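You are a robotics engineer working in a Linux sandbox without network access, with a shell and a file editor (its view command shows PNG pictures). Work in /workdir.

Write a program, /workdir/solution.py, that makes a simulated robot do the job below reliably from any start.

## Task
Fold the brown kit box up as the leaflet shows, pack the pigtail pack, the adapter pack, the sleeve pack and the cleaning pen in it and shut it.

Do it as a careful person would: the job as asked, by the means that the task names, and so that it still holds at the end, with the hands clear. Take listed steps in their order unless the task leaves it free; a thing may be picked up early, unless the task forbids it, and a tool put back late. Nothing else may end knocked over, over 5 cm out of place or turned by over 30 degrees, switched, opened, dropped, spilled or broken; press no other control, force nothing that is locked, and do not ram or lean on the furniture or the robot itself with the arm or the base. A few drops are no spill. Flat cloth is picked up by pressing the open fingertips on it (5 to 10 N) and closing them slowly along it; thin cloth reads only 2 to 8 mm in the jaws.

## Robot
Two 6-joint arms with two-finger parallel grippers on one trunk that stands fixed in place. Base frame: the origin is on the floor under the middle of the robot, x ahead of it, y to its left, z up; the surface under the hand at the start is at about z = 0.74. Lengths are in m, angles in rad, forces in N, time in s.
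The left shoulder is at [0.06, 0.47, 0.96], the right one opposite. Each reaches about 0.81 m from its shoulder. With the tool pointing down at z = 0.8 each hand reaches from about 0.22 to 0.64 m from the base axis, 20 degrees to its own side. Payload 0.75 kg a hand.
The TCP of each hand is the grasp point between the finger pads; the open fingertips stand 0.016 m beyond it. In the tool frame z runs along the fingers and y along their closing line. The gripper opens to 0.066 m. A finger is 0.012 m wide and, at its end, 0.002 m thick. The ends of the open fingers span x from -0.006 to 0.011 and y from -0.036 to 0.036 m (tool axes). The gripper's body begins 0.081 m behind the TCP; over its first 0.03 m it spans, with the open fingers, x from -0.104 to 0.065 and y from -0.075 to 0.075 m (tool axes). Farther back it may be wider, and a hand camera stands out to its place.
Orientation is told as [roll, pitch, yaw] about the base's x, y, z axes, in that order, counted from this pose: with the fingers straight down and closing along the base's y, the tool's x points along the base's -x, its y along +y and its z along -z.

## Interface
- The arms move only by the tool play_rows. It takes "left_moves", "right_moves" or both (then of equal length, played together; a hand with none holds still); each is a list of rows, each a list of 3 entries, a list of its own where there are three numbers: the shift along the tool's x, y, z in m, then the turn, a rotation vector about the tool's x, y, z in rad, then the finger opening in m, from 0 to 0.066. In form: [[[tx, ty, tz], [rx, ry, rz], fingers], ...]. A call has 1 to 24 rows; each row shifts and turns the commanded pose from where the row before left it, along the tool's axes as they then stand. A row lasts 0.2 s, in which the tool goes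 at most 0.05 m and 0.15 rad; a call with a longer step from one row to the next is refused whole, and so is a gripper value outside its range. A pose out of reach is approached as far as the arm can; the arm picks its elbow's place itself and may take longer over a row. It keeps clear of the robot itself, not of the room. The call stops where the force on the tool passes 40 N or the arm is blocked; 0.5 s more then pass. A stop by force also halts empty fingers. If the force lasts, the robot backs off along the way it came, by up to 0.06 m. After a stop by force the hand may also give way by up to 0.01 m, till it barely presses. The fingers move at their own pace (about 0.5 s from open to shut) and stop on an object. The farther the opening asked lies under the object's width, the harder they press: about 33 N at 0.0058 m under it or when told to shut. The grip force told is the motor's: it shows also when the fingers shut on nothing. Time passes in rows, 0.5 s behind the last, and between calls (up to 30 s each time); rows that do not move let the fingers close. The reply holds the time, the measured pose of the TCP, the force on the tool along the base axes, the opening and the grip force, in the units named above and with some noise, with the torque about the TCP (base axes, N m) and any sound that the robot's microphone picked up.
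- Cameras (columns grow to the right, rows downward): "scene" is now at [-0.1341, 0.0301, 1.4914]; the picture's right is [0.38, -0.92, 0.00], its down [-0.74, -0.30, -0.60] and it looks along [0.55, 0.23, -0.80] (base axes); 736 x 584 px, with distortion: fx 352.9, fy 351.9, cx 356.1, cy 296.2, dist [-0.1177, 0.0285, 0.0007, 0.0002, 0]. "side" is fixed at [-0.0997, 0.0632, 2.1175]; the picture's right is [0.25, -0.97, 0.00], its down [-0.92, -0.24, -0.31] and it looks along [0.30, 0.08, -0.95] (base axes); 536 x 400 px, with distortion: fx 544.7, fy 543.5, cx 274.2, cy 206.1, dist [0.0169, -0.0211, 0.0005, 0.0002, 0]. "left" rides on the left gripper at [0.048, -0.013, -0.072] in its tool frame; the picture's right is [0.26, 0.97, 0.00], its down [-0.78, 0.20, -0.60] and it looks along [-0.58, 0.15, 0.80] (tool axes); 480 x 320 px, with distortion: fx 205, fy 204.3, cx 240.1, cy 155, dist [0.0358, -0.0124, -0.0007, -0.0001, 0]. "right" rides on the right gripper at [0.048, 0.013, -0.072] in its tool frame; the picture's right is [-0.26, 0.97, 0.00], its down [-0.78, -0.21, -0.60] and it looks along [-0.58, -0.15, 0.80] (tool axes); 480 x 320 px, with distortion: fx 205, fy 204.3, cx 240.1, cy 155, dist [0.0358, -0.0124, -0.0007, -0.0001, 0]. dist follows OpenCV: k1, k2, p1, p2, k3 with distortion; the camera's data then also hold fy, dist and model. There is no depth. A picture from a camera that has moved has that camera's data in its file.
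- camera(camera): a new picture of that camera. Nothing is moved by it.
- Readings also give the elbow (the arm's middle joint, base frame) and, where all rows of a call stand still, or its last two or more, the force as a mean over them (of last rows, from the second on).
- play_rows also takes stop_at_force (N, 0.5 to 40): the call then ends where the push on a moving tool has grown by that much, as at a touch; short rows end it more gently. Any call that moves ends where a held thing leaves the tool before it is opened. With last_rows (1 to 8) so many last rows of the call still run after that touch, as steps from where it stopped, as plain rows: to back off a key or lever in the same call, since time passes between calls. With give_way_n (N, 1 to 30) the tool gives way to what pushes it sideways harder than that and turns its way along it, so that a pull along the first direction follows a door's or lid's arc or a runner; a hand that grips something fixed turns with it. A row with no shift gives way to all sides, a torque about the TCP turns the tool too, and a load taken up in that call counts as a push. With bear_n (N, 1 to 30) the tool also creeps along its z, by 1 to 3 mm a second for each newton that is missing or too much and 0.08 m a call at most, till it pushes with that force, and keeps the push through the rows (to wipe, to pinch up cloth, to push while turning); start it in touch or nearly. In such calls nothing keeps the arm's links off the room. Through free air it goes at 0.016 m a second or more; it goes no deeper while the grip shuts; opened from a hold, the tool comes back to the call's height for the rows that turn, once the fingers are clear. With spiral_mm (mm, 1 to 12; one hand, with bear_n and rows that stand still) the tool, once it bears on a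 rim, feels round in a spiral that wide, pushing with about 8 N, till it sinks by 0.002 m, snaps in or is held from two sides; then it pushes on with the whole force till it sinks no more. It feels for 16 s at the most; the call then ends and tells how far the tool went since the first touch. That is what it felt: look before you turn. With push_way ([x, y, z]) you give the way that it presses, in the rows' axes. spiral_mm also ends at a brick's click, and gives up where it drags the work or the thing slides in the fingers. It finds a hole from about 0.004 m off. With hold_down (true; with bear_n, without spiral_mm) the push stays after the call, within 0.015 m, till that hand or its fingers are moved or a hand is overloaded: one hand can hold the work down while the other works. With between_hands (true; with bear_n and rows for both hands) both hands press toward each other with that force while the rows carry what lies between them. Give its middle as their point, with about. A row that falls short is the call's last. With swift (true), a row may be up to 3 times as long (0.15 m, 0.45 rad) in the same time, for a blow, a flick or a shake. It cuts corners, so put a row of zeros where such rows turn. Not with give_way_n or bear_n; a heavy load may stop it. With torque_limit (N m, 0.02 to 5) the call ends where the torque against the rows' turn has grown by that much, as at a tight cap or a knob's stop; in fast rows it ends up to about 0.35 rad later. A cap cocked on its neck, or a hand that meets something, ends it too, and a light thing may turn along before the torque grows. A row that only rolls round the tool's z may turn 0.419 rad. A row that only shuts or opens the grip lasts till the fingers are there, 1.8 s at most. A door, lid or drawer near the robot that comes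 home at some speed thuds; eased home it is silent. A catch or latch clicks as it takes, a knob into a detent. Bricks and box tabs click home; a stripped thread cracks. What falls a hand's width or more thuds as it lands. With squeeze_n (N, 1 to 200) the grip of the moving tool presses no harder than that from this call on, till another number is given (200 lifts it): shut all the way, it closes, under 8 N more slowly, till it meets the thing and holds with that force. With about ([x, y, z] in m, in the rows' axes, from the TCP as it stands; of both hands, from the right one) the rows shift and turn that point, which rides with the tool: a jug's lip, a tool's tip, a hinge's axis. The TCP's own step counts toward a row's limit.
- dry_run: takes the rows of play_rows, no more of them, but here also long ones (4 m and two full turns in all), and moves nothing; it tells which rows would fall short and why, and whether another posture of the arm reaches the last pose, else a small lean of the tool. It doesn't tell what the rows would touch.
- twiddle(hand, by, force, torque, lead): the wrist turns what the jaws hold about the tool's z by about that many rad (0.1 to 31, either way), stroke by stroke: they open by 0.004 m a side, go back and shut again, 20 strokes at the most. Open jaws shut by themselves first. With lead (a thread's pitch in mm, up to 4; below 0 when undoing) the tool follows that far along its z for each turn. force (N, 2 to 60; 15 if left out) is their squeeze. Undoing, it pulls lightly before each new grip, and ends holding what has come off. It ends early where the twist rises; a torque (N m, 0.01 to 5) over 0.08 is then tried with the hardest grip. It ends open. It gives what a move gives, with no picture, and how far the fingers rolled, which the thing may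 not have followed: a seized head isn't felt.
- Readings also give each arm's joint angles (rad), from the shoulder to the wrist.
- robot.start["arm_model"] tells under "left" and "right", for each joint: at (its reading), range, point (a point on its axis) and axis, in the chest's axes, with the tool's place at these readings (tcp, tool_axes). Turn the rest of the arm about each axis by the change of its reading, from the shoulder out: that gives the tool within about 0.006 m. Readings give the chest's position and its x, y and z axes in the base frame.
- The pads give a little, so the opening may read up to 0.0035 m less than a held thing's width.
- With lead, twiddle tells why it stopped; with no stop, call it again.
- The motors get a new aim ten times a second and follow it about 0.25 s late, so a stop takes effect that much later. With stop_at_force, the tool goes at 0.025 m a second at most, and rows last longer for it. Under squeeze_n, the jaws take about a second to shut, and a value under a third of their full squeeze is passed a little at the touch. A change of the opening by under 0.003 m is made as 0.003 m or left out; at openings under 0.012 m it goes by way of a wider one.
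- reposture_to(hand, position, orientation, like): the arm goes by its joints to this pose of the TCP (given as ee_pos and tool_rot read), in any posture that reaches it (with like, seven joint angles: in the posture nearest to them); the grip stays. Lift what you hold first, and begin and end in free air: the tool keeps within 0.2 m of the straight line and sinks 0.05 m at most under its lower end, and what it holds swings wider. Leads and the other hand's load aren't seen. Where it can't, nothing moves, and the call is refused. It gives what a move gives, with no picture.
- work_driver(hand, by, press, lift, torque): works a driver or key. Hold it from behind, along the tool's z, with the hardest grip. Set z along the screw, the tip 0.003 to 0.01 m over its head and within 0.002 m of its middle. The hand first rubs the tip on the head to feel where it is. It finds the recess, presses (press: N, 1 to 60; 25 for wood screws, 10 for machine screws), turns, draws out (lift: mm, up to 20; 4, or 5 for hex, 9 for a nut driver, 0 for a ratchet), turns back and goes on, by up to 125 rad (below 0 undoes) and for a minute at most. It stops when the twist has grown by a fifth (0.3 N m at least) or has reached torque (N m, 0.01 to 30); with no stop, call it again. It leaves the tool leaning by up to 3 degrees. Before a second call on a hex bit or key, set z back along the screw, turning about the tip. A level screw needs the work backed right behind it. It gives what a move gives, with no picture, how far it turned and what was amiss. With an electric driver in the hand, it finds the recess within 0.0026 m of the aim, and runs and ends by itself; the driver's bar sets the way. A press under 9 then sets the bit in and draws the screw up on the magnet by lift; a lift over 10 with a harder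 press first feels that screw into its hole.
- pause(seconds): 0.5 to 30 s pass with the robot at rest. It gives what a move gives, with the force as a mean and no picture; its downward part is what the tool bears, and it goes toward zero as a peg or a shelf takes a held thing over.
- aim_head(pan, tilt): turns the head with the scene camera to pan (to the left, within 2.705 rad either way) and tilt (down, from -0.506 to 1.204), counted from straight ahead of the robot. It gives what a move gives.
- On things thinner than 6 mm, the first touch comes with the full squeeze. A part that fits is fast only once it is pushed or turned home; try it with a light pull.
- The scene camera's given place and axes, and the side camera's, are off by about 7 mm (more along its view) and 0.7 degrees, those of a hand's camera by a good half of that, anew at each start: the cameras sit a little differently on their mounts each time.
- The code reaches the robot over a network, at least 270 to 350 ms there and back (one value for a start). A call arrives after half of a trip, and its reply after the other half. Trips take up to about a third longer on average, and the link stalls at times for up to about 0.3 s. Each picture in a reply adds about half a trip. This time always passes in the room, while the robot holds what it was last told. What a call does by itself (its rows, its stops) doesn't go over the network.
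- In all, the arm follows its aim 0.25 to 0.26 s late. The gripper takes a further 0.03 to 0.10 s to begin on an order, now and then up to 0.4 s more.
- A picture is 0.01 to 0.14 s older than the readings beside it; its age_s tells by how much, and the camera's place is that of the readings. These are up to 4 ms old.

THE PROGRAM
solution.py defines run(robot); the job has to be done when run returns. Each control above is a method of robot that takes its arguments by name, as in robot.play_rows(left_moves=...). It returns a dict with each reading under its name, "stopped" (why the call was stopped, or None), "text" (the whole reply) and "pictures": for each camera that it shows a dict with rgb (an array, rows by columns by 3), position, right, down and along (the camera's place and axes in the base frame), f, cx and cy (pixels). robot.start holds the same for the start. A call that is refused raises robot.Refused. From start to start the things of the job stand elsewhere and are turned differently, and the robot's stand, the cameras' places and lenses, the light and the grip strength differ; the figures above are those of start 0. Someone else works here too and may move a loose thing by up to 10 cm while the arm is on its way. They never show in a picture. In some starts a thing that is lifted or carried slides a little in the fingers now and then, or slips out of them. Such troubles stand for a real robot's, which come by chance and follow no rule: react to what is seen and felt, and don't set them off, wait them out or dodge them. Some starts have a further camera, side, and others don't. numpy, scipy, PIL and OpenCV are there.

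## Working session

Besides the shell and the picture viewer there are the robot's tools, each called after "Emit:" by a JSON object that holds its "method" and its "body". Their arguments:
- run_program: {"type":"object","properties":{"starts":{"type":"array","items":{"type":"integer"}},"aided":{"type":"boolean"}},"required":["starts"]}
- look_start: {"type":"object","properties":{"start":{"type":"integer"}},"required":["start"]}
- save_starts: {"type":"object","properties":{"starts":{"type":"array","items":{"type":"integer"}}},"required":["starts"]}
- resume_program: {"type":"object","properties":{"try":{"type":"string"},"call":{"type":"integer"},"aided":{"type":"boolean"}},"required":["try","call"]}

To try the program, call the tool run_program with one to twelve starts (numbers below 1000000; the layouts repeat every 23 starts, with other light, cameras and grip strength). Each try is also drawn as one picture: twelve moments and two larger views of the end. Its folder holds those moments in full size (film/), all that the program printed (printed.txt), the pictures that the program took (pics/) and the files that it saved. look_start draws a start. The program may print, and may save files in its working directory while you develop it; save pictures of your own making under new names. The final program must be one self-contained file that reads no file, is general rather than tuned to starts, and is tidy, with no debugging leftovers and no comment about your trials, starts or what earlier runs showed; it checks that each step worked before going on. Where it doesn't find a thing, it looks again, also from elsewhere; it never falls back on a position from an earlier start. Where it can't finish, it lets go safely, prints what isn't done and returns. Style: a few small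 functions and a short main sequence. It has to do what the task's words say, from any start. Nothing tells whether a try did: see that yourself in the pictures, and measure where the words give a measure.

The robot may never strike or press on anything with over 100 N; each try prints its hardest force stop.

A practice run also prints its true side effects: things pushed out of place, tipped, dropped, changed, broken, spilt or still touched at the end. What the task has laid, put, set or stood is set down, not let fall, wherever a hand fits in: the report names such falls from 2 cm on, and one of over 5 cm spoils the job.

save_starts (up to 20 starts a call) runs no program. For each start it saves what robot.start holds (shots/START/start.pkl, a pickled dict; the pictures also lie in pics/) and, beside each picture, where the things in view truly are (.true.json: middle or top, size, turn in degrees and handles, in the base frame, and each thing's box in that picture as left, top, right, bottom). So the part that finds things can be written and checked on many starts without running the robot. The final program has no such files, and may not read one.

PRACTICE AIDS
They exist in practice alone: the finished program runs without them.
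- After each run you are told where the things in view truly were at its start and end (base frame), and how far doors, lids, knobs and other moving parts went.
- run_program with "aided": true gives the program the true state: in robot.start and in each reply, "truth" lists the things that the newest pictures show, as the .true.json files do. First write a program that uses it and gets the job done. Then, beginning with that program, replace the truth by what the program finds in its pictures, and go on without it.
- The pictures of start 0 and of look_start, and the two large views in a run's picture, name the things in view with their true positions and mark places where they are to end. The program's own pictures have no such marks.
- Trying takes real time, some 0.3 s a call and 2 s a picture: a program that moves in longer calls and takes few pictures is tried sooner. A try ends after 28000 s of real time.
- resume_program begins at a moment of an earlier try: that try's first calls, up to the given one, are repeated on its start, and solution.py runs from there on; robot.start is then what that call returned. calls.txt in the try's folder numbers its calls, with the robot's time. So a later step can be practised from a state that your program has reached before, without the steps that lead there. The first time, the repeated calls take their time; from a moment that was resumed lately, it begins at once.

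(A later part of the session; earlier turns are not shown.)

```bash
cd /workdir; cat src/60_fold.py src/65_front.py; echo -----; cat dev/e40.py; echo ----; cat dev/h.py dev/go.py
```

```text
# ---------------------------------------------------------------- folding a panel that lies flat

def crease_frame(box, name, along=0):
    """The frame on the table under a flat panel's hinge, with x across the panel."""
    _, point, bearing, _ = PANELS[name]
    return box @ frame(turn(Z * np.radians(bearing)), np.r_[point, 0] / 1000) @ frame(position=Y * along / 1000)


def finger(base, attitude, x, z, lean=8, push=(0, 0, 0), grip=66, outer=1):
    """The mark for the outer (or the inner) fingertip at a point of a crease's frame, leant from an attitude toward the hinge."""
    rotation = turn(Y * np.radians(lean)) @ attitude
    return pushing(spot(base, (x, 0, z), rotation, outer * grip / 2 * np.sign(rotation[0, 1])), base, push, grip / 1000)


def lift_edge(rig, arm, base, width, attitude, angle, force, lean=6):
    """Let one finger close on a panel's edge with a steady force and carry the edge up. Tells whether it kept the edge."""
    mark = partial(finger, base, attitude, lean=lean)

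    def tip():
        return 1000 * place(np.linalg.solve(base, arm.pose), (0, arm.width / 2 * np.sign(attitude[0, 1]), TIP))

    work(rig, arm, [mark(width + 8, 9), mark(width + 8, 0, push=(0, 0, -3))], 4)
    rig.move({arm: [mark(width + 4, 0, push=(-4, 0, -3))._replace(grip=0)]}, wait=3, squeeze_n=4.5)
    x, first = tip()[0], 1000 * arm.width
    rig.move({arm: [mark(x, 0, push=(-4, 0, -8), grip=first)._replace(grip=0)]}, wait=1)
    snap(rig, 'seated', arm, base)
    z = tip()[2]
    arc = [mark(x + width * (cos(a) - 1), z + width * sin(a), push=(-force, 0, 0), grip=first)._replace(grip=0) for a in np.linspace(0, angle, angle // 4)]
    kept = rig.move({arm: [arc[0]._replace(push=arc[0].push - 5 * Z)] + arc}, 0.006, wait=1, squeeze_n=force) and arm.width > 0.03
    snap(rig, 'lifted %s' % kept, arm, base)
    arm.grip = OPEN
    rig.move({arm: [arm.goal]}, wait=1, squeeze_n=200)
    work(rig, arm, [mark(width + 8, width * sin(angle) - 5)], 10)
    return kept


def push_over(rig, arm, base, width, attitude, angle, leans=(8, 8), grip=66):
    """Get a finger under a lifted panel and push it round its hinge."""
    mark = partial(finger, base, attitude, grip=grip)

    def under(a, force=3):
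        radius, behind = width - min(3 + 0.3 * a, 11), 1.5 if grip else 3.5
        x, z = radius * cos(a) + behind * sin(a), 1.5 + radius * sin(a) - behind * cos(a)
        return mark(x, max(z, 3), np.interp(a, (0, angle), leans), (-force * sin(a), 0, force * cos(a)))

    work(rig, arm, [mark(width + 12, 5, leans[0])] + [under(a) for a in np.linspace(0, angle, angle // 9)], 8, wait=1)
    if angle > 160:
        work(rig, arm, [under(angle, 9)], 8, wait=1)
    snap(rig, 'folded', arm, base)
    work(rig, arm, [under(a, 0) for a in np.linspace(angle, 0.5 * angle, 6)] + [mark(width * cos(0.5 * angle) + 22, width - 8, leans[0])], 12)


def lift(rig, arm, name, width, attitude, along=0, beyond=0, lifts=((29, 8), (52, 6.5)), lean=6, clear=8):
    """Lift a panel's edge, further each time, so that its crease sets; the other hand holds the box down."""
    for _ in range(4):
        brace(rig, other(rig, arm), crease_frame(rig.box, name))
        locate(rig)
        base = crease_frame(rig.box, name, along) @ frame(position=X * beyond / 1000)
        hop(rig, arm, finger(base, attitude, width + clear, 12, lean).pose, OPEN)
        if all(lift_edge(rig, arm, base, width, attitude, angle, force, lean) for angle, force in lifts):
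            return snap(rig, 'set', arm, base)
        rig.go(arm, raised(arm.goal, 85))
    raise Failed(f"the {name} could not be lifted")


# ---------------------------------------------------------------- sides and ears

FRONT_END = Hold("right", (0, -178, 6), tool(-10, 38, 80), 16)
FLOOR_FRONT = Hold("right", (0, -72, 6), tool(-10, 38, 80), 18)
BACK_WALL = Hold("left", (70, 120, 6), tool(0, 20, -90), 16)
LID = Hold("left", (0, 230, 6), tool(0, 25, -90), 16)


def side_station(rig, name, s):
    edge = finger(crease_frame(np.eye(4), name, 20 * s), tool(90 * s), 61, 0).pose
    return station(rig, 0.372 - 0.027 * s, 0.195, (rig.left, edge, OPEN), FLOOR_FRONT.on(rig))


def raise_sides(rig):
    left = rig.left
    bring(rig, side_station(rig, "far side", 1), FRONT_END, BACK_WALL)
    for name, s in (("far side", 1), ("near side", -1)):
        bring(rig, side_station(rig, name, s), FLOOR_FRONT, LID)
        lift(rig, left, name, 53.2, tool(90 * s), 20 * s)
        rig.folds[name] = 40
        locate(rig, name)
        push_over(rig, left, crease_frame(rig.box, name, 20 * s), 53.2, tool(90 * s), 132)
        rig.folds[name] = 68
        aside(rig, left)
        snap(rig, name, left)


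def fold_ear(rig, arm, sx, sy, angle):
    """Sweep an ear round with one finger, then squeeze it toward its side so that it stays in."""
    def behind(a, upright, gap, grip):
        up, inward = np.array([sx * cos(upright), 0, sin(upright)]), np.array([-sx * sin(upright), 0, cos(upright)])
        way, back = cos(a) * sy * Y + sin(a) * inward, sin(a) * sy * Y - cos(a) * inward
        point = np.array([sx * 91.5, sy * 88.2, 1.5]) + 26 * up + 35 * way + gap * back
        return Mark(spot(rig.box, point, tool(sx * sy * min(a * 2 / 3, 90)), sy * grip / 2), grip=grip / 1000)

    hop(rig, arm, behind(0, 72, 27, 66).pose, OPEN)
    stages = np.array([(0, 72, 16, 66), (90, 72, 9, 62), (135, 78, 4, 40), (150, 86, 3, 26), (168, 90, 2, 13)])
    sweep = [behind(a, *(np.interp(a, stages[:, 0], s) for s in stages.T[1:])) for a in np.linspace(0, angle, angle // 11)]
    rig.move({arm: sweep}, 0.009, wait=1)
    snap(rig, 'ear', arm)
    work(rig, arm, [sweep[-3], raised(sweep[-3].pose, 70)], 8)
    rig.folds[("near" if sx < 0 else "far") + (" front ear" if sy < 0 else " back ear")] = 0.57 * (angle - 11)


def fold_ears(rig):
    ears = [(rig.left, spot(np.eye(4), (x, -120, 26), tool()), OPEN) for x in (-115, 115)]
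    bring(rig, station(rig, 0.36, 0.195, FRONT_END.on(rig), *ears), FRONT_END, LID)
    for sy, angle in ((-1, 122), (1, 170)):
        for sx in (-1, 1):
            locate(rig)
            fold_ear(rig, rig.left, sx, sy, angle)
    aside(rig, rig.right)
    snap(rig, 'ears', rig.left)


# ---------------------------------------------------------------- the front wall

FLOOR = Hold("left", (0, 10, 6), tool(0, 30, -90))
TRAY = {"near side": 90, "far side": 90, "near front ear": 90, "far front ear": 90, "front wall": 90, "wall top": 90, "inner wall": 90}


def crease_wall_top(rig):
    """Lift the inner wall's end and fold it well over while the other hand holds the front wall flat."""
    left, right = rig.arms
    hold(rig, FLOOR)
    lift(rig, right, "front wall", 53.5, tool(90), beyond=56.5)
    base = crease_frame(rig.box, "front wall") @ frame(position=X * 0.0565)
    rig.go(right, finger(base, tool(90), 75, 30, 40, grip=0))
    rig.folds.update({"wall top": 14, "inner wall": 10})
    locate(rig)
    let_go(rig, left)
    rig.go(left, spot(rig.box, (0, -118, 16), tool(0, 42, -90)))
    press(rig, left, spot(rig.box, (0, -118, 5), tool(0, 42, -90)), 18)
    push_over(rig, right, crease_frame(rig.box, "front wall") @ frame(position=X * 0.0565), 53.5, tool(90), 135, (40, 55), 0)
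    aside(rig, right)
    rig.folds.update({"wall top": 60, "inner wall": 9})
    snap(rig, 'creased', left)


def raise_front(rig):
    """Push the front wall upright and pin its top in the V of the fingers."""
    right = rig.right
    lift(rig, right, "front wall", 54, tool(90), -15, lifts=[(25, 7)], lean=30, clear=36)
    mark = partial(finger, crease_frame(rig.box, "front wall", -15), tool(90))
    work(rig, right, [mark(60, 5, 35)], 10)
    work(rig, right, [mark(44 * cos(a) + 1.5 * sin(a), 1.5 + 44 * sin(a) - 1.5 * cos(a), max(35, 13 + a / 2), (-2 * sin(a), 0, 0)) for a in range(10, 91, 10)], 8)
    work(rig, right, [mark(1.5, 46, 58, (-2, 0, 0), grip) for grip in (50, 35, 22)] + [mark(1.5, 47, 58, (-2, 0, -9), 13)], 5, wait=1)
    snap(rig, 'pinned', right)


def pinch_side(rig, arm, s):
    """Stand a side upright between the fingers."""
    hop(rig, arm, spot(rig.box, (s * 91.5, 30, 22), tool(90, 15, -90)), OPEN)
    work(rig, arm, [Mark(arm.goal, grip=0)], 4, wait=3)
    set_grip(rig, arm, 30)
    snap(rig, 'side', rig.right)


def roll_in(rig):
    """Roll the inner wall over the ears with one finger, and squeeze it home against the front wall."""
    left, right = rig.arms
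    mark = partial(finger, crease_frame(rig.box, "front wall", -15), tool(90))
    base = crease_frame(rig.box, "front wall", 45)

    def on_inner_wall(b, grip, force=3.5, gap=0):
        r = np.interp(b, (0, 60), (40, 44))
        x, z = -6.9 - r * cos(b) - (1.5 + gap) * sin(b), 54.5 - r * sin(b) + (1.5 + gap) * cos(b)
        return finger(base, tool(90), x, z, np.interp(b, (0, 60), (-30, -22)), (force * sin(b), 0, -force * cos(b) - 1), grip, -1)

    hop(rig, left, on_inner_wall(0, 58, 0, 20).pose, 0.058, 100)
    work(rig, left, [on_inner_wall(b, 58) for b in (0, 15, 30, 45)] + [on_inner_wall(64, 44)], 6)
    snap(rig, '64', left, base)
    work(rig, right, [mark(1.5, 47, 58, grip=13), mark(8, 50, 58, grip=30)], 5)
    work(rig, left, [Mark(frame(position=0.008 * base[:3, :3] @ (cos(22), 0, sin(22))) @ left.pose, 2 * Z, 0.01)], 3, wait=3)
    snap(rig, 'squeezed', left, base)
    for wider in (3, 3, 18):
        left.grip = left.width + wider / 1000
        rig.move({left: [Mark(left.goal, -4 * Z)]}, wait=2)
    rig.go(left, raised(left.goal, 100), step=0.02)
    rig.go(right, mark(25, 65, 58, grip=40), step=0.008)
    aside(rig, right)
    snap(rig, 'rolled', left)


def lock_front(rig):
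    """Raise the front wall, roll the inner wall in and press its tabs into the floor."""
    crease_wall_top(rig)
    hold(rig, FLOOR)
    raise_front(rig)
    for s in (-1, 1):
        pinch_side(rig, rig.left, s)
    rig.heard = ""
    roll_in(rig)
    rig.folds.update(TRAY)
    hold(rig, Hold("left", (0, -85, 56), tool(90, 10, -90), 20))
    snap(rig, 'pressed', rig.left)
    aside(rig, rig.left)
    debug('heard', rig.heard.count('click'))
    if "click" not in rig.heard:
        raise Failed("the tabs did not click into the floor")
-----
def pinch_edge(rig, arm, base, width, attitude, angle=34, force=10, down=14):
    span = min(width + 14, 66)
    mark = partial(finger, base, attitude, grip=span)
    work(rig, arm, [mark(width + 8, 9, 6), mark(width + 8, 0, 6, (0, 0, -2)), mark(width - 1, 0, 6, (-4, 0, -3)), mark(width - 1, 0, 3, (-4, 0, -down))], 4, wait=1)
    snap(rig, 'seated', arm, base)
    set_grip(rig, arm, 0, force)
    snap(rig, 'squeezed', arm, base)
    x = 1000 * place(np.linalg.solve(base, arm.pose), (0, -arm.width / 2 * np.sign(attitude[0, 1]), TIP))[0]
    marks = [finger(base, attitude, x, 3, -a, (0, 0, -down), 1000 * arm.width, -1)._replace(grip=0) for a in np.linspace(0, angle, 3)]
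    for m in marks[1:] if angle > 15 else marks[-1:]:
        rig.move({arm: [m]}, 0.004, wait=1)
        snap(rig, 'lifted', arm, base)
    set_grip(rig, arm, 66)
    work(rig, arm, [arm.goal, mark(width + 12, 25, 0)], 8)
    snap(rig, 'set', arm, base)
def trial(rig,L,R):
    bring(rig, side_station(rig, "far side", 1), FRONT_END, BACK_WALL)
    for name, s in (("far side", 1), ("near side", -1)):
        bring(rig, side_station(rig, name, s), FLOOR_FRONT, LID)
        if s>0: save_rig(rig,'held')
        for angle,force in ((8,4),(8,7),(8,14),(34,10)):
            debug('--',name,angle,force); locate(rig)
            base=crease_frame(rig.box,name,20*s)
            hop(rig,L,finger(base,tool(90*s),53.2+8,12,6).pose,OPEN,50 if (angle,force)!=(8,4) else 85)
            pinch_edge(rig,L,base,53.2,tool(90*s),angle,force)
        rig.folds[name]=15
        push_over(rig, L, crease_frame(rig.box, name, 20*s), 53.2, tool(90 * s), 132)
        rig.folds[name] = 68
        aside(rig, L)
----
def run(robot):
    import traceback
    rig=load_rig(robot,BLOB)
    try: trial(rig,*rig.arms)
    except (Failed, robot.Refused) as e: debug('FAILED',e, traceback.format_exc()[-500:]); print('FAILED',e)
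def run(robot):
    import traceback
    rig = load_rig(robot, BLOB) if 'BLOB' in globals() else Rig(robot)
    names = [step.__name__ for _, step in STEPS]
    try:
        for name, step in STEPS[names.index(FIRST):names.index(FINAL) + 1]:
            debug('=====', step.__name__); save_rig(rig, step.__name__)
            step(rig)
        save_rig(rig, 'end'); print('done')
    except (Failed, robot.Refused) as e:
        debug('FAILED', e, traceback.format_exc()[-700:]); print('FAILED in', step.__name__, str(e)[:200]); withdraw(rig)
    except Exception:
        debug(traceback.format_exc()); print(traceback.format_exc()[-600:])
```

```bash
cd /workdir; cat src/70_pack.py src/75_close.py src/80_main.py
```

```text
# ---------------------------------------------------------------- packing

SLOTS = {"pigtail pack": (-36, -29), "adapter pack": (-38, 46), "sleeve pack": (40, -30), "cleaning pen": (10, 28)}


def look_for(rig, arm=None, only=None):
    """Look where the loose items are, or one of them; tells which of them show."""
    view = rig.look(arm)
    found = Plan(view, clutter(rig, view)).find([name for name in ITEMS if name not in rig.packed])
    found = {name: pose for name, pose in found.items() if only in (None, name)}
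    rig.items.update(found)
    return found


def find_items(rig):
    """Look for the loose items with the head, and with a hand for those that the head doesn't see."""
    for arm in rig.arms:
        aside(rig, arm)
    rig.items = {}
    look_for(rig)
    for x, y, spin in ((0.27, -0.15, 180), (0.27, -0.28, 150), (0.27, 0, -170), (0.45, -0.1, 0), (0.42, -0.25, 0)):
        if len(rig.items) + len(rig.packed) < len(ITEMS):
            rig.go(rig.right, frame(tool(spin, 15, spin + 180), (x, y, 0.96)), wait=1)
            look_for(rig, rig.right)
    debug('items', {n[:3]: p.round(3) for n, p in rig.items.items()})


def plan_carry(rig, name, targets):
    """The best way to take an item to one of some poses: the arm, the opening, the grasp on the item and the pose at the end."""
    item, ways = on_table(*rig.items[name]), []
    for arm, target, spin, lean, tilt, along, gap in product(rig.arms, targets, (0, 180), (20, -20, 0, 27, -27), (0, 9, -9), (0, 0.015, -0.015), (0.02, 0.01)):
        grip = min(ITEMS[name][1] / 1000 + gap, OPEN)
        grasp = tip_at((along, 0, 0.006), tool(spin, lean))
        tilted = hinge(X, Z * 0.006, np.radians(tilt)) @ grasp
        fingers = place(item, [(along + x, s * (grip / 2 + 0.01), 0) for s in (-1, 1) for x in (-0.008, 0.008)])
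        margin = min(room(rig, arm, np.array([item @ tilted, target @ grasp]), grip).min(), off_items(rig, fingers, name).min() + 0.006)
        if margin > 0:
            cost = abs(between(item, target)[2]) / 1000 - min(margin, 0.01) + abs(tilt) / 3000 + abs(along) / 5 + abs(lean) / 30000 - gap / 5 + 0.002 * (arm is rig.left)
            ways.append((cost, arm, grip, tilted, target @ grasp))
    for _, arm, grip, grasp, end in sorted(ways, key=lambda way: way[0]):
        postures = [arm.posture(pose) for pose in (item @ grasp, end)]
        if all(q is not None and abs(q[5]) < 2.7 for q in postures):
            return arm, grip, grasp, end
    return None


def backed(pose, distance):
    return pose @ frame(position=-distance * Z)


def holds(arm, name):
    return -0.006 < arm.width - ITEMS[name][1] / 1000 < 0.004


def release(rig, arm, grip):
    set_grip(rig, arm, 1000 * grip)
    rig.go(arm, backed(arm.goal, 0.025), raised(backed(arm.goal, 0.025), 90), step=0.02)


def pick(rig, name, targets):
    """Grip an item after a close look; gives the arm and the pose in which it sets the item on a target, or None."""
    for _ in range(3):
        way, before = plan_carry(rig, name, targets), rig.items[name]
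        if way is None:
            return None
        arm, grip, grasp, end = way
        aside(rig, other(rig, arm))
        hop(rig, arm, backed(on_table(*before) @ grasp, 0.075), grip, 110)
        if not look_for(rig, arm, name):
            return None
        moved = between(on_table(*before), on_table(*rig.items[name]))
        rig.items[name][2] = before[2] + (moved[2] + np.pi / 2) % np.pi - np.pi / 2
        if np.linalg.norm(moved[3:]) < 0.015 and abs(rig.items[name][2] - before[2]) < 0.25:
            start = on_table(*rig.items[name]) @ grasp
            if rig.move({arm: [backed(start, 0.03), start]}, 0.015, wait=1):
                snap(rig, 'at item', arm, on_table(*rig.items[name]))
                set_grip(rig, arm, 0, 12)
                snap(rig, 'gripped', arm, on_table(*rig.items[name]))
                if holds(arm, name):
                    return arm, end
            return release(rig, arm, grip)


def carry(rig, name, targets):
    """Pick an item up and set it down at one of some poses. Tells whether it got there."""
    picked = pick(rig, name, targets)
    if picked is None:
        return False
    (arm, end), start = picked, picked[0].goal
    done = rig.move({arm: [raised(start, 85), raised(end, 85)]}, 0.025) and holds(arm, name)
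    if not done and holds(arm, name):
        rig.move({arm: [raised(start, 85), raised(start, 25), start]}, 0.012, wait=1)
    done = done and rig.move({arm: [raised(end, 25), end]}, 0.012, wait=1) and holds(arm, name)
    snap(rig, 'put', arm)
    release(rig, arm, ITEMS[name][1] / 1000 + 0.008)
    return done


def slots(rig, name):
    return [rig.box @ frame(turn(Z * yaw), np.r_[SLOTS[name], 3] / 1000) for yaw in (np.pi / 2, -np.pi / 2)]


def draw_nearer(rig, name):
    """Press on an item that no grasp reaches and draw it a little toward where the hands reach well."""
    top = np.r_[rig.items[name][:2], TABLE + ITEMS[name][2] / 1000 + 0.002]
    ends = [top + 0.05 * heading(bearing) for bearing in range(0, 360, 15)]
    end = min(ends, key=lambda end: np.linalg.norm(end[:2] - (0.38, -0.13)) - min(off_items(rig, end, name), 0.04) / 2)
    arm = rig.right if reaching(rig, rig.right, (top, end)) is not None else rig.left
    rotation = reaching(rig, arm, (top, end))
    if rotation is None:
        raise Failed(f"the {name} is out of reach")
    aside(rig, other(rig, arm))
    hop(rig, arm, tip_at(top + 0.015 * Z, rotation), 0)
    press(rig, arm, tip_at(top, rotation), 7)
    lead = 7 * (0.4 * unit(end - top) - Z)
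    rig.move({arm: [Mark(tip_at(top, rotation), lead), Mark(tip_at(end, rotation), lead)]}, 0.008, wait=1)
    snap(rig, 'drawn', arm)
    aside(rig, arm)


def move_item(rig, name, targets):
    """Bring an item to one of some poses, or else nearer. Tells whether it got there."""
    if plan_carry(rig, name, targets) is None:
        return draw_nearer(rig, name)
    return carry(rig, name, targets)


def outline(name, poses):
    """Points round an item that lies at each x, y and yaw."""
    half = np.add(ITEMS[name][:2], (40 * (name == "cleaning pen"), 0)) / 2000
    rim = np.array([(x * half[0], y * half[1], 0) for x, y in product((-1, 0, 1), repeat=2)])
    return np.array([place(on_table(*pose), rim) for pose in np.reshape(poses, (-1, 3))])


def off_work(site, points):
    """How far points are from the room that the blank and the hands need at a site."""
    x, y, _ = np.moveaxis(place(np.linalg.inv(site), points), -1, 0)
    return np.minimum(np.maximum(np.abs(x - 0.025) - 0.19, -0.17 - y), np.maximum(np.abs(x - 0.025) - 0.13, -0.265 - y))


def free_spots(rig, name, site, table):
    """Some poses for an item that are out of the way and on the table, whose known part is given as a polygon."""
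    poses = np.array(list(product(np.arange(0.26, 0.56, 0.015), np.arange(-0.3, 0.1, 0.015), np.arange(4) * np.pi / 4)))
    points = outline(name, poses)
    inside = np.array([cv2.pointPolygonTest(table, (x, y), True) for x, y, _ in poses])
    margin = np.min([off_work(site, points).min(1) - 0.005, off_work(rig.box, points).min(1) + 0.05, off_items(rig, points, name).min(1) - 0.02,
                     off_leaflet(rig, points).min(1) - 0.03, inside + 0.035], 0)
    cost = np.linalg.norm(poses[:, :2] - (0.38, -0.13), axis=1) / 20 - np.minimum(margin, 0.012)
    return [on_table(*poses[k]) @ frame(turn(Z * half)) for k in np.argsort(cost)[:4] if margin[k] > -0.005 for half in (0, np.pi)]


def clear_table(rig):
    """Move the items that lie where the blank is to be folded."""
    site = side_station(rig, "far side", 1)
    find_items(rig)
    known = [place(rig.box, RIM), place(rig.leaflet, [(0, -0.2, 0), (0, 0.2, 0)])] + [outline(*item)[0] for item in rig.items.items()]
    table = cv2.convexHull(np.vstack(known)[:, :2].astype(np.float32))
    for _ in range(8):
        blocking = sorted((off_work(site, outline(name, pose)).min(), name) for name, pose in rig.items.items())
        moves = [(name, spots) for gap, name in blocking if gap < 0 and (spots := free_spots(rig, name, site, table))]
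        debug('blocking', [(round(g, 3), n) for g, n in blocking if g < 0], [(n, s[0][:2, 3]) for n, s in moves])
        if not moves:
            break
        move_item(rig, *moves[0])
        find_items(rig)
    aside(rig, rig.right)


def pack(rig):
    """Slide the tray to where the right hand reaches into it, and put the items in, the nearest first."""
    inside = (rig.right, spot(np.eye(4), (0, 46, 9), tool(90, 20, 90)), OPEN)
    bring(rig, station(rig, 0.34, 0.07, inside), LID)
    find_items(rig)
    for _ in range(16):
        if not rig.items:
            break
        locate(rig)
        name = max(rig.items, key=lambda name: rig.items[name][1])
        if move_item(rig, name, slots(rig, name)):
            rig.packed.add(name)
            del rig.items[name]
        else:
            find_items(rig)
    aside(rig, rig.right)
    things(rig)
    if len(rig.packed) < len(ITEMS):
        raise Failed("not packed: " + ", ".join(set(ITEMS) - rig.packed))


# ---------------------------------------------------------------- the lid

WALL_TOP = Hold("right", (0, -89, 57), tool(0, 35, 90), 15)


def on_lid(x, y=218):
    return Hold("right", (x, y, 6), tool(70, 35, 80))


def fold_flap(rig):
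    """Crease the flap only so far that it stays springy: it is what keeps the lid shut."""
    left = rig.left
    site = station(rig, 0.36, -0.11, on_lid(0, 200).on(rig))
    bring(rig, site, LID, WALL_TOP)
    aside(rig, left)
    bring(rig, site, on_lid(0, 200))
    lift(rig, left, "flap", 44.2, tool(-90))
    rig.folds["flap"] = 40
    locate(rig, "flap")
    push_over(rig, left, crease_frame(rig.box, "flap"), 44.2, tool(-90), 115, (25, 45))
    rig.folds["flap"] = 55
    aside(rig, left)
    snap(rig, 'flap', left)


def fold_wings(rig):
    """Fold each wing flat onto the lid, so that it springs back no further than upright."""
    left = rig.left
    for name, s in (("far wing", 1), ("near wing", -1)):
        edge = finger(crease_frame(np.eye(4), name, 10 * s), tool(90 * s), 51, 0).pose
        bring(rig, station(rig, 0.369 - 0.019 * s, -0.11, (left, edge, OPEN), on_lid(-35 * s).on(rig)), on_lid(-35 * s))
        lift(rig, left, name, 43.2, tool(90 * s), 10 * s)
        rig.folds[name] = 40
        locate(rig, name)
        push_over(rig, left, crease_frame(rig.box, name, 22 * s), 43.2, tool(90 * s, 30, -90 * s), 178)
        rig.folds[name] = 98
        aside(rig, left)
        snap(rig, name, left)


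def on_panel(name, point, back, lid, flap=0):
    """Where a point of the flat blank is when the back wall, the lid and the flap stand at some angles."""
    return 1000 * place(panel_poses(np.eye(4), {"back wall": back, "lid": lid, "flap": flap})[name], np.divide(point, 1000))


def lift_lid(rig):
    """Take the lid by its near wing and raise it with the back wall, so that it stays ajar of the table."""
    left = rig.left

    def on_wing(back, up=0):
        rotation = turn(X * np.radians(back)) @ turn(Y * np.radians(10)) @ tool(-90, np.interp(back, (0, 40), (-15, 20)) - back, 90)
        return spot(np.eye(4), on_panel("lid", (-83.5, 245, 22 + up), back, 0), rotation)

    bring(rig, station(rig, 0.375, -0.11, (left, on_wing(0), 0.04), WALL_TOP.on(rig)), WALL_TOP, LID)
    hop(rig, left, rig.box @ on_wing(0), 0.04, 100)
    set_grip(rig, left, 0, 8)
    snap(rig, 'pinched', left)
    work(rig, left, [rig.box @ on_wing(back) for back in (5, 10, 20, 30, 40, 50, 60, 66, 50, 40, 30, 20)], 12, wait=1)
    set_grip(rig, left, 30)
    rig.go(left, backed(left.goal, 0.06))
    hop(rig, left, spot(rig.box, (-30, 385, 16), tool(0, 52, -90)), 0, 140)
    rig.folds["back wall"] = 15
    locate(rig, "back wall")
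    snap(rig, 'behind', left)


def swing_lid(rig):
    """Get under the lid and push it over the tray, which the other hand holds down till the flap comes near."""
    left, right = rig.arms
    low = tool(0, 44, 90)

    def behind_lid(t, force=1.5, gap=2):
        back = min(0.88 * t, 90)
        point = on_panel("lid", (-35, 289.5, -gap - 24 * np.tan(np.radians(max(0, 60 - t)))), back, t - back)
        rotation = tool(0, np.interp(t, (30, 70, 130, 160), (52, 60, 58, 50)), -90)
        return pushing(spot(rig.box, point, rotation), rig.box, force * np.array([0, -sin(t), cos(t)]))

    let_go(rig, right)
    work(rig, right, [spot(rig.box, (0, -89, 68), low)], 8)
    press(rig, right, spot(rig.box, (0, -89, 58), low), 9)
    work(rig, left, [spot(rig.box, (-30, 305, 16), tool(0, 52, -90))] + [behind_lid(t) for t in (25, 35, 45, *range(60, 141, 10), 147)], 12, wait=1)
    snap(rig, '147', left)
    let_go(rig, right)
    work(rig, right, [spot(rig.box, (0, -110, 76), low), spot(rig.box, (0, -160, 90), low)], 8)
    work(rig, left, [behind_lid(153), behind_lid(158)], 10, wait=1)
    rig.folds.update({"back wall": 90, "lid": 67})
    locate(rig, "lid")
    snap(rig, '158', left)
    rig.go(right, spot(rig.box, (25, -160, 150), tool(0, 25, 90)), frame(position=(0, -0.01, 0.03)) @ straddle(rig, 68, 55).pose, grip=straddle(rig, 68, 55).grip)
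    work(rig, right, [straddle(rig, 69, 55)], 6, wait=1)
    snap(rig, 'on flap', right)
    work(rig, left, [behind_lid(158, 0), behind_lid(158, 0, 25)], 8)


def straddle(rig, lid, flap, down=30):
    """The mark with one finger on the lid and the other on its flap."""
    on_top, in_front = on_panel("lid", (25, 292, -1), 90, lid), on_panel("flap", (25, 318.3 + down, -1), 90, lid, flap)
    _, ahead, up = on_top - in_front
    return Mark(spot(rig.box, (on_top + in_front) / 2, tool(0, np.degrees(np.arctan2(up, ahead)), 90)), grip=np.hypot(ahead, up) / 1000)


def tuck(rig):
    """Bend the flap in behind the front wall and press the lid home, with the other hand behind the back wall."""
    left, right = rig.arms
    rear = tool(90, 35, -90)

    def on_top(lid, lean, grip, force=2):
        return pushing(spot(rig.box, on_panel("lid", (25, 292, -1), 90, lid), tool(0, lean, 90), grip / 2), rig.box, (0, 0, -force), grip / 1000)

    rig.go(left, frame(position=0.09 * rig.box[:3, 1]) @ left.goal, spot(rig.box, (20, 125, 110), rear), spot(rig.box, (20, 118, 45), rear), grip=0.06)
    work(rig, left, [spot(rig.box, (20, 102, 42), rear)], 6, wait=1)
    snap(rig, 'backed', left)
    for mark in [straddle(rig, *pair) for pair in ((70, 72), (71, 90), (72, 108), (76, 108), (80, 104, 22))]:
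        work(rig, right, [mark], 4, wait=1)
    snap(rig, 'in', right)
    for mark in (on_top(81, 25, 42), on_top(84, 10, 42), on_top(87, 0, 40), on_top(90, 0, 36), on_top(90, 0, 36, 8)):
        work(rig, right, [mark], 4, wait=1)
    snap(rig, 'home', right)
    work(rig, right, [right.goal, raised(right.goal, 70)], 5)
    aside(rig, right)
    work(rig, left, [spot(rig.box, (20, 125, 45), rear)], 10)
    aside(rig, left)
    rig.folds.update({"back wall": 90, "lid": 90, "flap": 90})


def shut(rig):
    swing_lid(rig)
    tuck(rig)
    locate(rig, "lid")
    snap(rig, 'shut', rig.left)


# ---------------------------------------------------------------- the job

STEPS = (("finding the blank", survey), ("making room", clear_table), ("raising the sides", raise_sides), ("folding the ears in", fold_ears),
         ("locking the front wall", lock_front), ("packing", pack), ("folding the flap", fold_flap), ("folding the wings", fold_wings),
         ("raising the lid", lift_lid), ("shutting the box", shut))


def withdraw(rig):
    """Let go and take both hands away."""
    for arm in rig.arms:
        with suppress(Failed, rig.robot.Refused):
            aside(rig, arm)


def run(robot):
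    rig = Rig(robot)
    for k, (_, step) in enumerate(STEPS):
        try:
            step(rig)
        except (Failed, robot.Refused) as error:
            withdraw(rig)
            return print(f"Stopped: {error}. Not done: {', '.join(name for name, _ in STEPS[k:])}.")
    print("The box is folded, packed and shut.")
```

```bash
cd /workdir; cut -c1-190 runs/080_start7/log.txt | grep -v "^   [cpas]" | tail -60; echo ======; cut -c1-190 runs/080_start12/log.txt | grep -v "^   [cpas]" | tail -90
```

```text
saved survey at time None
located [0.411 0.15 ] 5.5 {} [166, 186] [0.398 0.134 4]
leaflet [ 0.669  0.263 -0.12 ] 11.0
located [0.411 0.15 ] 5.6 {} [180, 180] [0.398 0.134 4]
calibration [427, 214, 240, 178, 130, 172, 167, 229, 201, 283, 264, 196, 157] rms 0.64 2.8
calibration [427, 214, 240, 178, 130, 172, 168, 225, 201, 283, 264, 196, 157] rms 0.64 2.9
calibration [427, 214, 240, 178, 130, 172, 168, 229, 201, 283, 264, 196, 157] rms 0.64 2.9
[-0.0107  0.0041  0.0067  0.0038 -0.0014  0.0124] [[-0.0301 -0.0092  0.0013  0.0791 -0.0162  0.0325  0.0008  0.0025  0.0023 -0.0017  0.0028 -0.0031]
 [ 0.0251  0.0001  0.0016 -0.0551 -0.0516  0.0729 -0.0046  0.0033  0.0022  0.0057 -0.001  -0.0067]]
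located [0.405 0.134] 5.0 {} [360, 361] [0.398 0.134 4]
leaflet [ 0.65  0.24 -0.12] 11.0
===== clear_table
saved clear_table at time 61.7
station 0.345 0.195 [0.345 0.195] 0.0 0.062
items {'cle': array([ 0.316, -0.094, -1.132]), 'ada': array([ 0.401, -0.225,  0.334]), 'pig': array([ 0.556, -0.127, -1.671]), 'sle': array([ 0.472, -0.125, -1.361])}
blocking [(np.float64(-0.026), 'cleaning pen')] [('cleaning pen', array([ 0.365, -0.135]))]
  80 at item [0.398 0.134 4] [  1 -18   6] [ 1 20  6] F [-1  1  3] w38.0 
  84 gripped [0.398 0.134 4] [ 2 -8  4] [2 9 4] F [ 0 -1  3] w17.4 
  91 put [0.398 0.134 4] [ -62 -273    6] [ -60 -256    6] F [1 2 2] w17.4 
items {'cle': array([ 0.358, -0.136,  0.025]), 'ada': array([ 0.401, -0.224,  0.334]), 'pig': array([ 0.556, -0.127, -1.691]), 'sle': array([ 0.472, -0.125, -1.361])}
blocking [] []
===== raise_sides
saved raise_sides at time 98.4
station 0.345 0.195 [0.345 0.195] 0.0 0.062
located [0.405 0.134] 5.0 {} [339, 339] [0.398 0.134 4]
located [0.405 0.134] 5.0 {} [299, 299] [0.398 0.134 4]
located [0.345 0.193] -0.9 {} [240, 240] [0.339 0.194 -1]
station 0.345 0.195 [0.345 0.195] 0.0 0.062
located [0.346 0.193] -0.8 {} [248, 248] [0.340 0.194 -1]
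located [0.345 0.191] -0.9 {} [248, 248] [0.339 0.192 -1]
 156 seated [0.338 0.191 0] [52  1  2] [-4  0  7] F [12 -4 12] w55.4 
 160 lifted True [0.331 0.191 3] [  5 -15  24] [-33 -14  31] F [ 1  0 -4] w39.0 
 169 seated [0.331 0.191 3] [44  0  1] [-6 -1  6] F [17 -5  0] w50.2 
 174 lifted False [0.325 0.190 6] [-15 -11  42] [-32 -10  45] F [ 7 -6 -4] w16.9 
located [0.332 0.189] 6.3 {} [59, 206] [0.325 0.190 6]
 191 seated [0.325 0.190 6] [52  2  1] [-1  1  7] F [10  0 11] w54.3 
 195 lifted True [0.318 0.189 10] [  4 -14  25] [-31 -12  31] F [ 7 -7 -4] w35.6 
 204 seated [0.318 0.189 10] [45  0  1] [-8  0  7] F [14 -5  1] w53.3 
 209 lifted False [0.314 0.188 12] [-18 -11  43] [-34 -11  45] F [ 5 -5 -4] w16.1 
located [0.321 0.187] 12.5 {} [186, 186] [0.314 0.188 12]
 226 seated [0.314 0.188 12] [53  1  2] [-1  0  7] F [ 9 -1 14] w54.6 
 230 lifted True [0.308 0.186 15] [  2 -13  27] [-32 -11  32] F [ 5 -6 -4] w33.5 
 239 seated [0.308 0.186 16] [46  0  1] [-8  0  7] F [12 -6  1] w53.8 
 244 lifted False [0.304 0.184 18] [-16  -7  43] [-39  -7  46] F [ 5 -5 -4] w22.9 
located [0.311 0.183] 18.3 {} [177, 177] [0.304 0.184 18]
 260 seated [0.304 0.184 18] [52  2  1] [-4  1  8] F [ 8  1 13] w56.2 
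 264 lifted True [0.299 0.181 21] [ 3 -9 26] [-32  -8  31] F [ 5 -6 -4] w35.1 
 273 seated [0.298 0.181 21] [46  0  1] [-2  0  7] F [12 -3 11] w48.1 
 278 lifted False [0.294 0.179 24] [-18  -8  44] [-33  -7  46] F [ 5 -7 -4] w15.1 
FAILED the far side could not be lifted Traceback (most recent call last):
  File "solution.py", line 1587, in run
    step(rig)
    ~~~~^^^^^
  File "solution.py", line 1110, in raise_sides
    lift(rig, left, name, 53.2, tool(90 * s), 20 * s)
    ~~~~^^^^^^^^^^^^^^^^^^^^^^^^^^^^^^^^^^^^^^^^^^^^^
  File "solution.py", line 1089, in lift
    raise Failed(f"the {name} could not be lifted")
<run_path>.Failed: the far side could not be lifted

======
located [0.347 0.192] 0.2 {} [259, 259] [0.347 0.190 0]
 127 seated [0.345 0.190 1] [51  1  0] [-7  1  6] F [14 -3  8] w57.6 
 131 lifted True [0.339 0.190 4] [  7 -16  23] [-34 -14  30] F [ 7 -5 -4] w40.8 
 141 seated [0.339 0.190 5] [44 -1  0] [-7 -1  6] F [17 -6  0] w51.3 
 146 lifted False [0.335 0.190 7] [-12 -11  41] [-36 -10  45] F [ 4 -3 -4] w23.8 
located [0.335 0.191] 6.9 {} [78, 220] [0.335 0.190 7]
 163 seated [0.334 0.190 8] [51  2  0] [-7  2  6] F [13 -3  8] w58.4 
 167 lifted True [0.329 0.189 10] Rs=6 [  6 -15  23] [-37 -12  30] F [ 7 -6 -3] w44.3 
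 177 seated [0.327 0.189 11] [43  1  0] [-13   1   6] F [15 -5 -2] w56.6 
 182 lifted True [0.325 0.189 12] Rs=87 [ 0 -2 43] [-34  -1  48] F [ 9 -2 -1] w34.5 
 187 set [0.326 0.189 12] Rs=43 [60 -2 37] [-5 -2 44] F [-7  5  1] w65.8 
located [0.327 0.19 ] 12.5 {'far side': 22} [182, 181] [0.326 0.189 12]
 194 folded [0.326 0.189 12] Rs=128 [-27  -1  36] [-93   0  45] F [ 9 -5 -2] w66.0 
 203 far side [0.326 0.189 12] Rs=69 [-50 156 322] [ -6 205 321] F [ 3 -4  2] w65.8 
station 0.399 0.195 [0.399 0.195] 0.0 0.018
located [0.323 0.188] 11.8 {} [138, 138] [0.326 0.189 12]
located [0.406 0.194] 5.5 {} [299, 299] [0.405 0.192 5]
located [0.406 0.194] 5.4 {} [246, 247] [0.405 0.193 5]
located [0.398 0.197] 0.0 {} [346, 346] [0.397 0.196 0]
located [0.397 0.197] -0.0 {} [342, 342] [0.396 0.196 0]
 258 seated [0.396 0.196 0] [-5  2  6] [54  2  0] F [ 7  0 12] w59.0 
 262 lifted True [0.404 0.194 -4] [-22  -1  36] [16  0 31] F [ 0  0 -4] w38.1 
 272 seated [0.407 0.194 -5] [0 1 4] [43  1 -1] F [ 7 -1  8] w43.6 
 277 lifted False [0.411 0.193 -7] [-24  -2  49] [-10  -1  47] F [ 0  0 -5] w13.9 
located [0.412 0.195] -6.3 {} [257, 257] [0.411 0.193 -7]
 294 seated [0.411 0.193 -7] [-1  1  5] [54  1 -1] F [ 8  0 12] w55.3 
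 298 lifted True [0.417 0.191 -9] Ls=26 [-11  -2  29] [42 -2 23] F [12 -3 -8] w54.0 
 308 seated [0.417 0.192 -9] Ls=6 [-4  0  5] [47  0  0] F [11 -4 10] w51.3 
 313 lifted True [0.417 0.192 -9] Ls=81 [-30   1  50] [10  2 45] F [ 2  2 -6] w39.6 
 317 set [0.417 0.192 -9] Ls=40 [-4  1 44] [61  1 37] F [-4  5 -3] w65.7 
located [0.416 0.193] -9.3 {'near side': 40} [208, 209] [0.417 0.192 -9]
 324 folded [0.417 0.192 -9] Ls=131 [-94   2  45] [-28   3  36] F [ 8 -2  4] w65.9 
 333 near side [0.417 0.192 -9] Ls=70 [-192  110  323] [-169  171  322] F [ 1 -1 -3] w65.7 
===== fold_ears
saved fold_ears at time 332.6
station 0.36 0.195 [0.36  0.195] 0.0 0.013
located [0.41  0.201] -10.4 {} [246, 246] [0.411 0.199 -10]
located [0.409 0.199] -10.6 {} [196, 196] [0.410 0.197 -10]
located [0.364 0.198] -4.5 {} [237, 237] [0.366 0.197 -4]
located [0.365 0.198] -4.5 {} [190, 190] [0.366 0.197 -4]
located [0.365 0.196] -0.5 {} [250, 250] [0.367 0.194 0]
located [0.362 0.199] -1.1 {} [255, 255] [0.364 0.198 -1]
located [0.362 0.199] -1.2 {} [242, 242] [0.363 0.197 -1]
 406 ear [0.363 0.197 -1] LFe=118 Ls=76 [-67 -76  36] [-112  -69   36] F [ 4 -8 -3] w46.1 
located [0.364 0.199] -0.7 {} [170, 170] [0.363 0.197 -1] LFe=63 Ls=68
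 422 ear [0.363 0.197 -1] RFe=121 Rs=73 [ 64 -78  36] [110 -71  36] F [ 4 -4 -4] w46.7 
located [0.363 0.198] -0.8 {} [239, 239] [0.363 0.197 -1] RFe=64 Rs=66
 439 ear [0.364 0.197 -1] LBe=168 Ls=84 [-97  54  28] [-85  54  28] F [-4  4  3] w12.0 
located [0.364 0.199] -0.8 {} [226, 226] [0.364 0.197 -1] LBe=92 Ls=71
 457 ear [0.356 0.197 1] RBe=172 Rs=71 [98 61 31] [85 61 31] F [-9  9 11] w12.5 
 468 ears [0.356 0.197 1] RBe=95 Rs=68 [102  59  73] [72 59 73] F [ 0 -1 -4] w30.6 
===== lock_front
saved lock_front at time 467.9
located [0.356 0.199] 1.2 {} [270, 270] [0.356 0.197 1]
located [0.356 0.198] 1.2 {} [262, 262] [0.356 0.197 1]
 494 seated [0.356 0.196 1] [54 -1 -2] [-6 -1  4] F [16 -6 14] w60.5 
 498 lifted True [0.357 0.203 2] IW=12 WT=12 [42  3 25] [-17   2  32] F [15 -2 -2] w59.4 
 507 seated [0.357 0.202 2] IW=-1 WT=-1 [49  0 -1] [-9  0  4] F [18 -7 15] w58.2 
 513 lifted True [0.358 0.206 3] IW=61 WT=18 [11  3 50] [-35   1  56] F [15 -4  8] w46.0 
 517 set [0.358 0.206 3] IW=30 WT=7 [62  4 38] [-3  4 45] F [-13   8  -4] w65.9 
located [0.358 0.208] 2.3 {} [221, 220] [0.358 0.205 3]
 533 folded [0.357 0.204 2] IW=122 WT=20 LFe=73 RFe=73 [-28  -3  30] F [10 -5  4] w0.0 
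 540 creased [0.357 0.204 2] WT=8 IW=65 LFe=63 RFe=64 [  -5 -118    2] F [-2 -1 21] w0.0 
located [0.357 0.206] 2.0 {} [224, 232] [0.358 0.204 3]
located [0.355 0.206] 1.9 {} [220, 221] [0.357 0.204 2]
 569 seated [0.357 0.204 2] [60  2  0] [26  2 18] F [13 -2 17] w38.9 
 573 lifted False [0.357 0.211 2] IW=26 WT=4 FW=50 LFe=68 Ls=65 RFe=68 Rs=65 [35  2 37] [14  2 49] F [ 7  3 -4] w24.2 
located [0.357 0.211] 1.8 {} [176, 176] [0.357 0.210 2] IW=45 WT=7 FW=23 LFe=63 RFe=64
 590 seated [0.357 0.210 2] FW=33 [ 32 -11   0] [  9 -11  12] F [15 -8 12] w26.0 
 594 lifted False [0.355 0.208 1] FW=56 WT=2 IW=22 LFe=71 RFe=71 [ 15 -15  18] [  6 -15  23] F [  2   2 -14] w10.8 
located [0.356 0.209] 1.2 {} [171, 171] [0.355 0.208 1] IW=45 WT=7 FW=28 LFe=63 RFe=64
 612 seated [0.355 0.207 1] FW=35 [ 33 -13   0] [ 10 -14  12] F [13 -6 10] w25.5 
 616 lifted False [0.355 0.207 1] FW=60 WT=-2 IW=11 LFe=73 Ls=62 RFe=73 Rs=62 [ 12 -14  21] F [ -6   6 -14] w2.6 
located [0.355 0.209] 1.1 {} [173, 173] [0.355 0.207 1] IW=38 WT=5 FW=31 LFe=63 RFe=64
 634 seated [0.355 0.207 1] [ 31 -13   0] [  8 -13  12] F [ 22 -11  16] w25.4 
 638 lifted False [0.355 0.209 1] WT=-2 FW=62 IW=13 LFe=74 RFe=74 [ 12 -12  24] [  6 -12  28] F [ -3   6 -13] w7.2 
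FAILED the front wall could not be lifted Traceback (most recent call last):
  File "solution.py", line 1587, in run
    step(rig)
    ~~~~^^^^^
  File "solution.py", line 1220, in lock_front
    raise_front(rig)
    ~~~~~~~~~~~^^^^^
  File "solution.py", line 1174, in raise_front
    lift(rig, right, "front wall", 54, tool(90), -15, lifts=[(25, 7)], lean=30, clear=36)
    ~~~~^^^^^^^^^^^^^^^^^^^^^^^^^^^^^^^^^^^^^^^^^^^^^^^^^^^^^^^^^^^^^^^^^^^^^^^^^^^^^^^^^
  File "solution.py", line 1089, in lift
    raise Failed(f"the {name} could not be lifted")
<run_path>.Failed: the front wall could not be lifted
```

```bash
cd /workdir; grep -n "def lift_edge" -A32 runs/057_start7/solution.py; ls runs | tail -30; cat dev/fk.py
```

```text
766:def lift_edge(rig, arm, base, width, spin, angle=50, lean=8, clear=10):
767-    """Let one finger close on a flat panel's edge with a steady force and carry the edge up, so that the crease sets."""
768-    mark = partial(finger, base, spin, lean=lean)
769-    for attempt in range(4):
770-        hop(rig, arm, mark(width + clear, 9).pose, OPEN, 60 if attempt else 85)
771-        work(rig, arm, [mark(width + 9, 0, push=(0, 0, -4)), mark(width + 4, 0, push=(-1, 0, -4))], 3)
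772-        rig.move({arm: [mark(width + 4, 0, push=(-4, 0, -3))._replace(grip=0)]}, wait=3, squeeze_n=4.5)
773-        x, _, z = 1000 * place(np.linalg.solve(base, arm.pose), (0, arm.width / 2 * np.sign(tool(spin)[0, 1]), TIP))
774-        snap(rig, 'edge', arm, base)
775-        first = 1000 * arm.width
776-        arc = [mark(x + width * (cos(a) - 1), z + width * sin(a), push=(-np.interp(a, (0, 20), (4, 6)), 0, 0),
777-                    grip=np.interp(a, (0, 20), (first, 54)))._replace(grip=0) for a in np.linspace(0, angle, angle // 5 + 1)]
778-        held = rig.move({arm: arc[:3]}, 0.006) and rig.move({arm: arc[3:]}, 0.006, wait=1, squeeze_n=7) and arm.width > 0.03
779-        snap(rig, 'lifted %s' % held, arm, base)
780-        arm.grip = OPEN
781-        rig.move({arm: [arm.goal]}, wait=1, squeeze_n=200)
782-        if held:
783-            return work(rig, arm, [mark(width + 8, 28)], 10)
784-    raise Failed("a panel's edge could not be lifted")
785-
786-
787-def push_over(rig, arm, base, width, spin, angle, leans=(8, 8), grip=66):
788-    """Get a finger under a lifted panel and push it round its hinge."""
789-    mark = partial(finger, base, spin, grip=grip)
790-
791-    def under(a, force=2):
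792-        radius, behind = width - min(3 + 0.3 * a, 11), 1.5 if grip else 3.5
793-        x, z = radius * cos(a) + behind * sin(a), 1.5 + radius * sin(a) - behind * cos(a)
794-        return mark(x, max(z, 3), np.interp(a, (0, angle), leans), (-force * sin(a), 0, force * cos(a)))
795-
796-    work(rig, arm, [mark(width + 12, 5, leans[0])] + [under(a) for a in np.linspace(0, angle, angle // 9)], 8, wait=1)
797-    snap(rig, 'folded', arm, base)
798-    work(rig, arm, [under(a, 0) for a in np.linspace(angle, 0.5 * angle, 6)] + [mark(width * cos(0.5 * angle) + 22, width - 8, leans[0])], 12)
052_start7
053_start7
054_start7
055_start7
056_start7
057_start7
058_start7
059_start7
060_start7
061_start7
062_start7
063_start7
064_start7
065_start7
066_start7
067_start7
068_start7
069_start7
070_start7
071_start7
072_start7
073_start7
074_start7
075_start7
076_start7
077_start7
078_start7
079_start7
080_start12
080_start7
#!/usr/bin/env python3
"""plan the experiment in solution.py without a robot"""
import sys
src=open('/workdir/dev/fake.py').read(); exec(src[:src.index('lay=json')])
class Robot:
    Refused=KeyError; start={}
    def __getattr__(s,n): return lambda **k:{}
G['run'](Robot()); print('about %d s'%(rows[0]*.2))
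for k,v in seen.items(): print('   ',v,*k)
```

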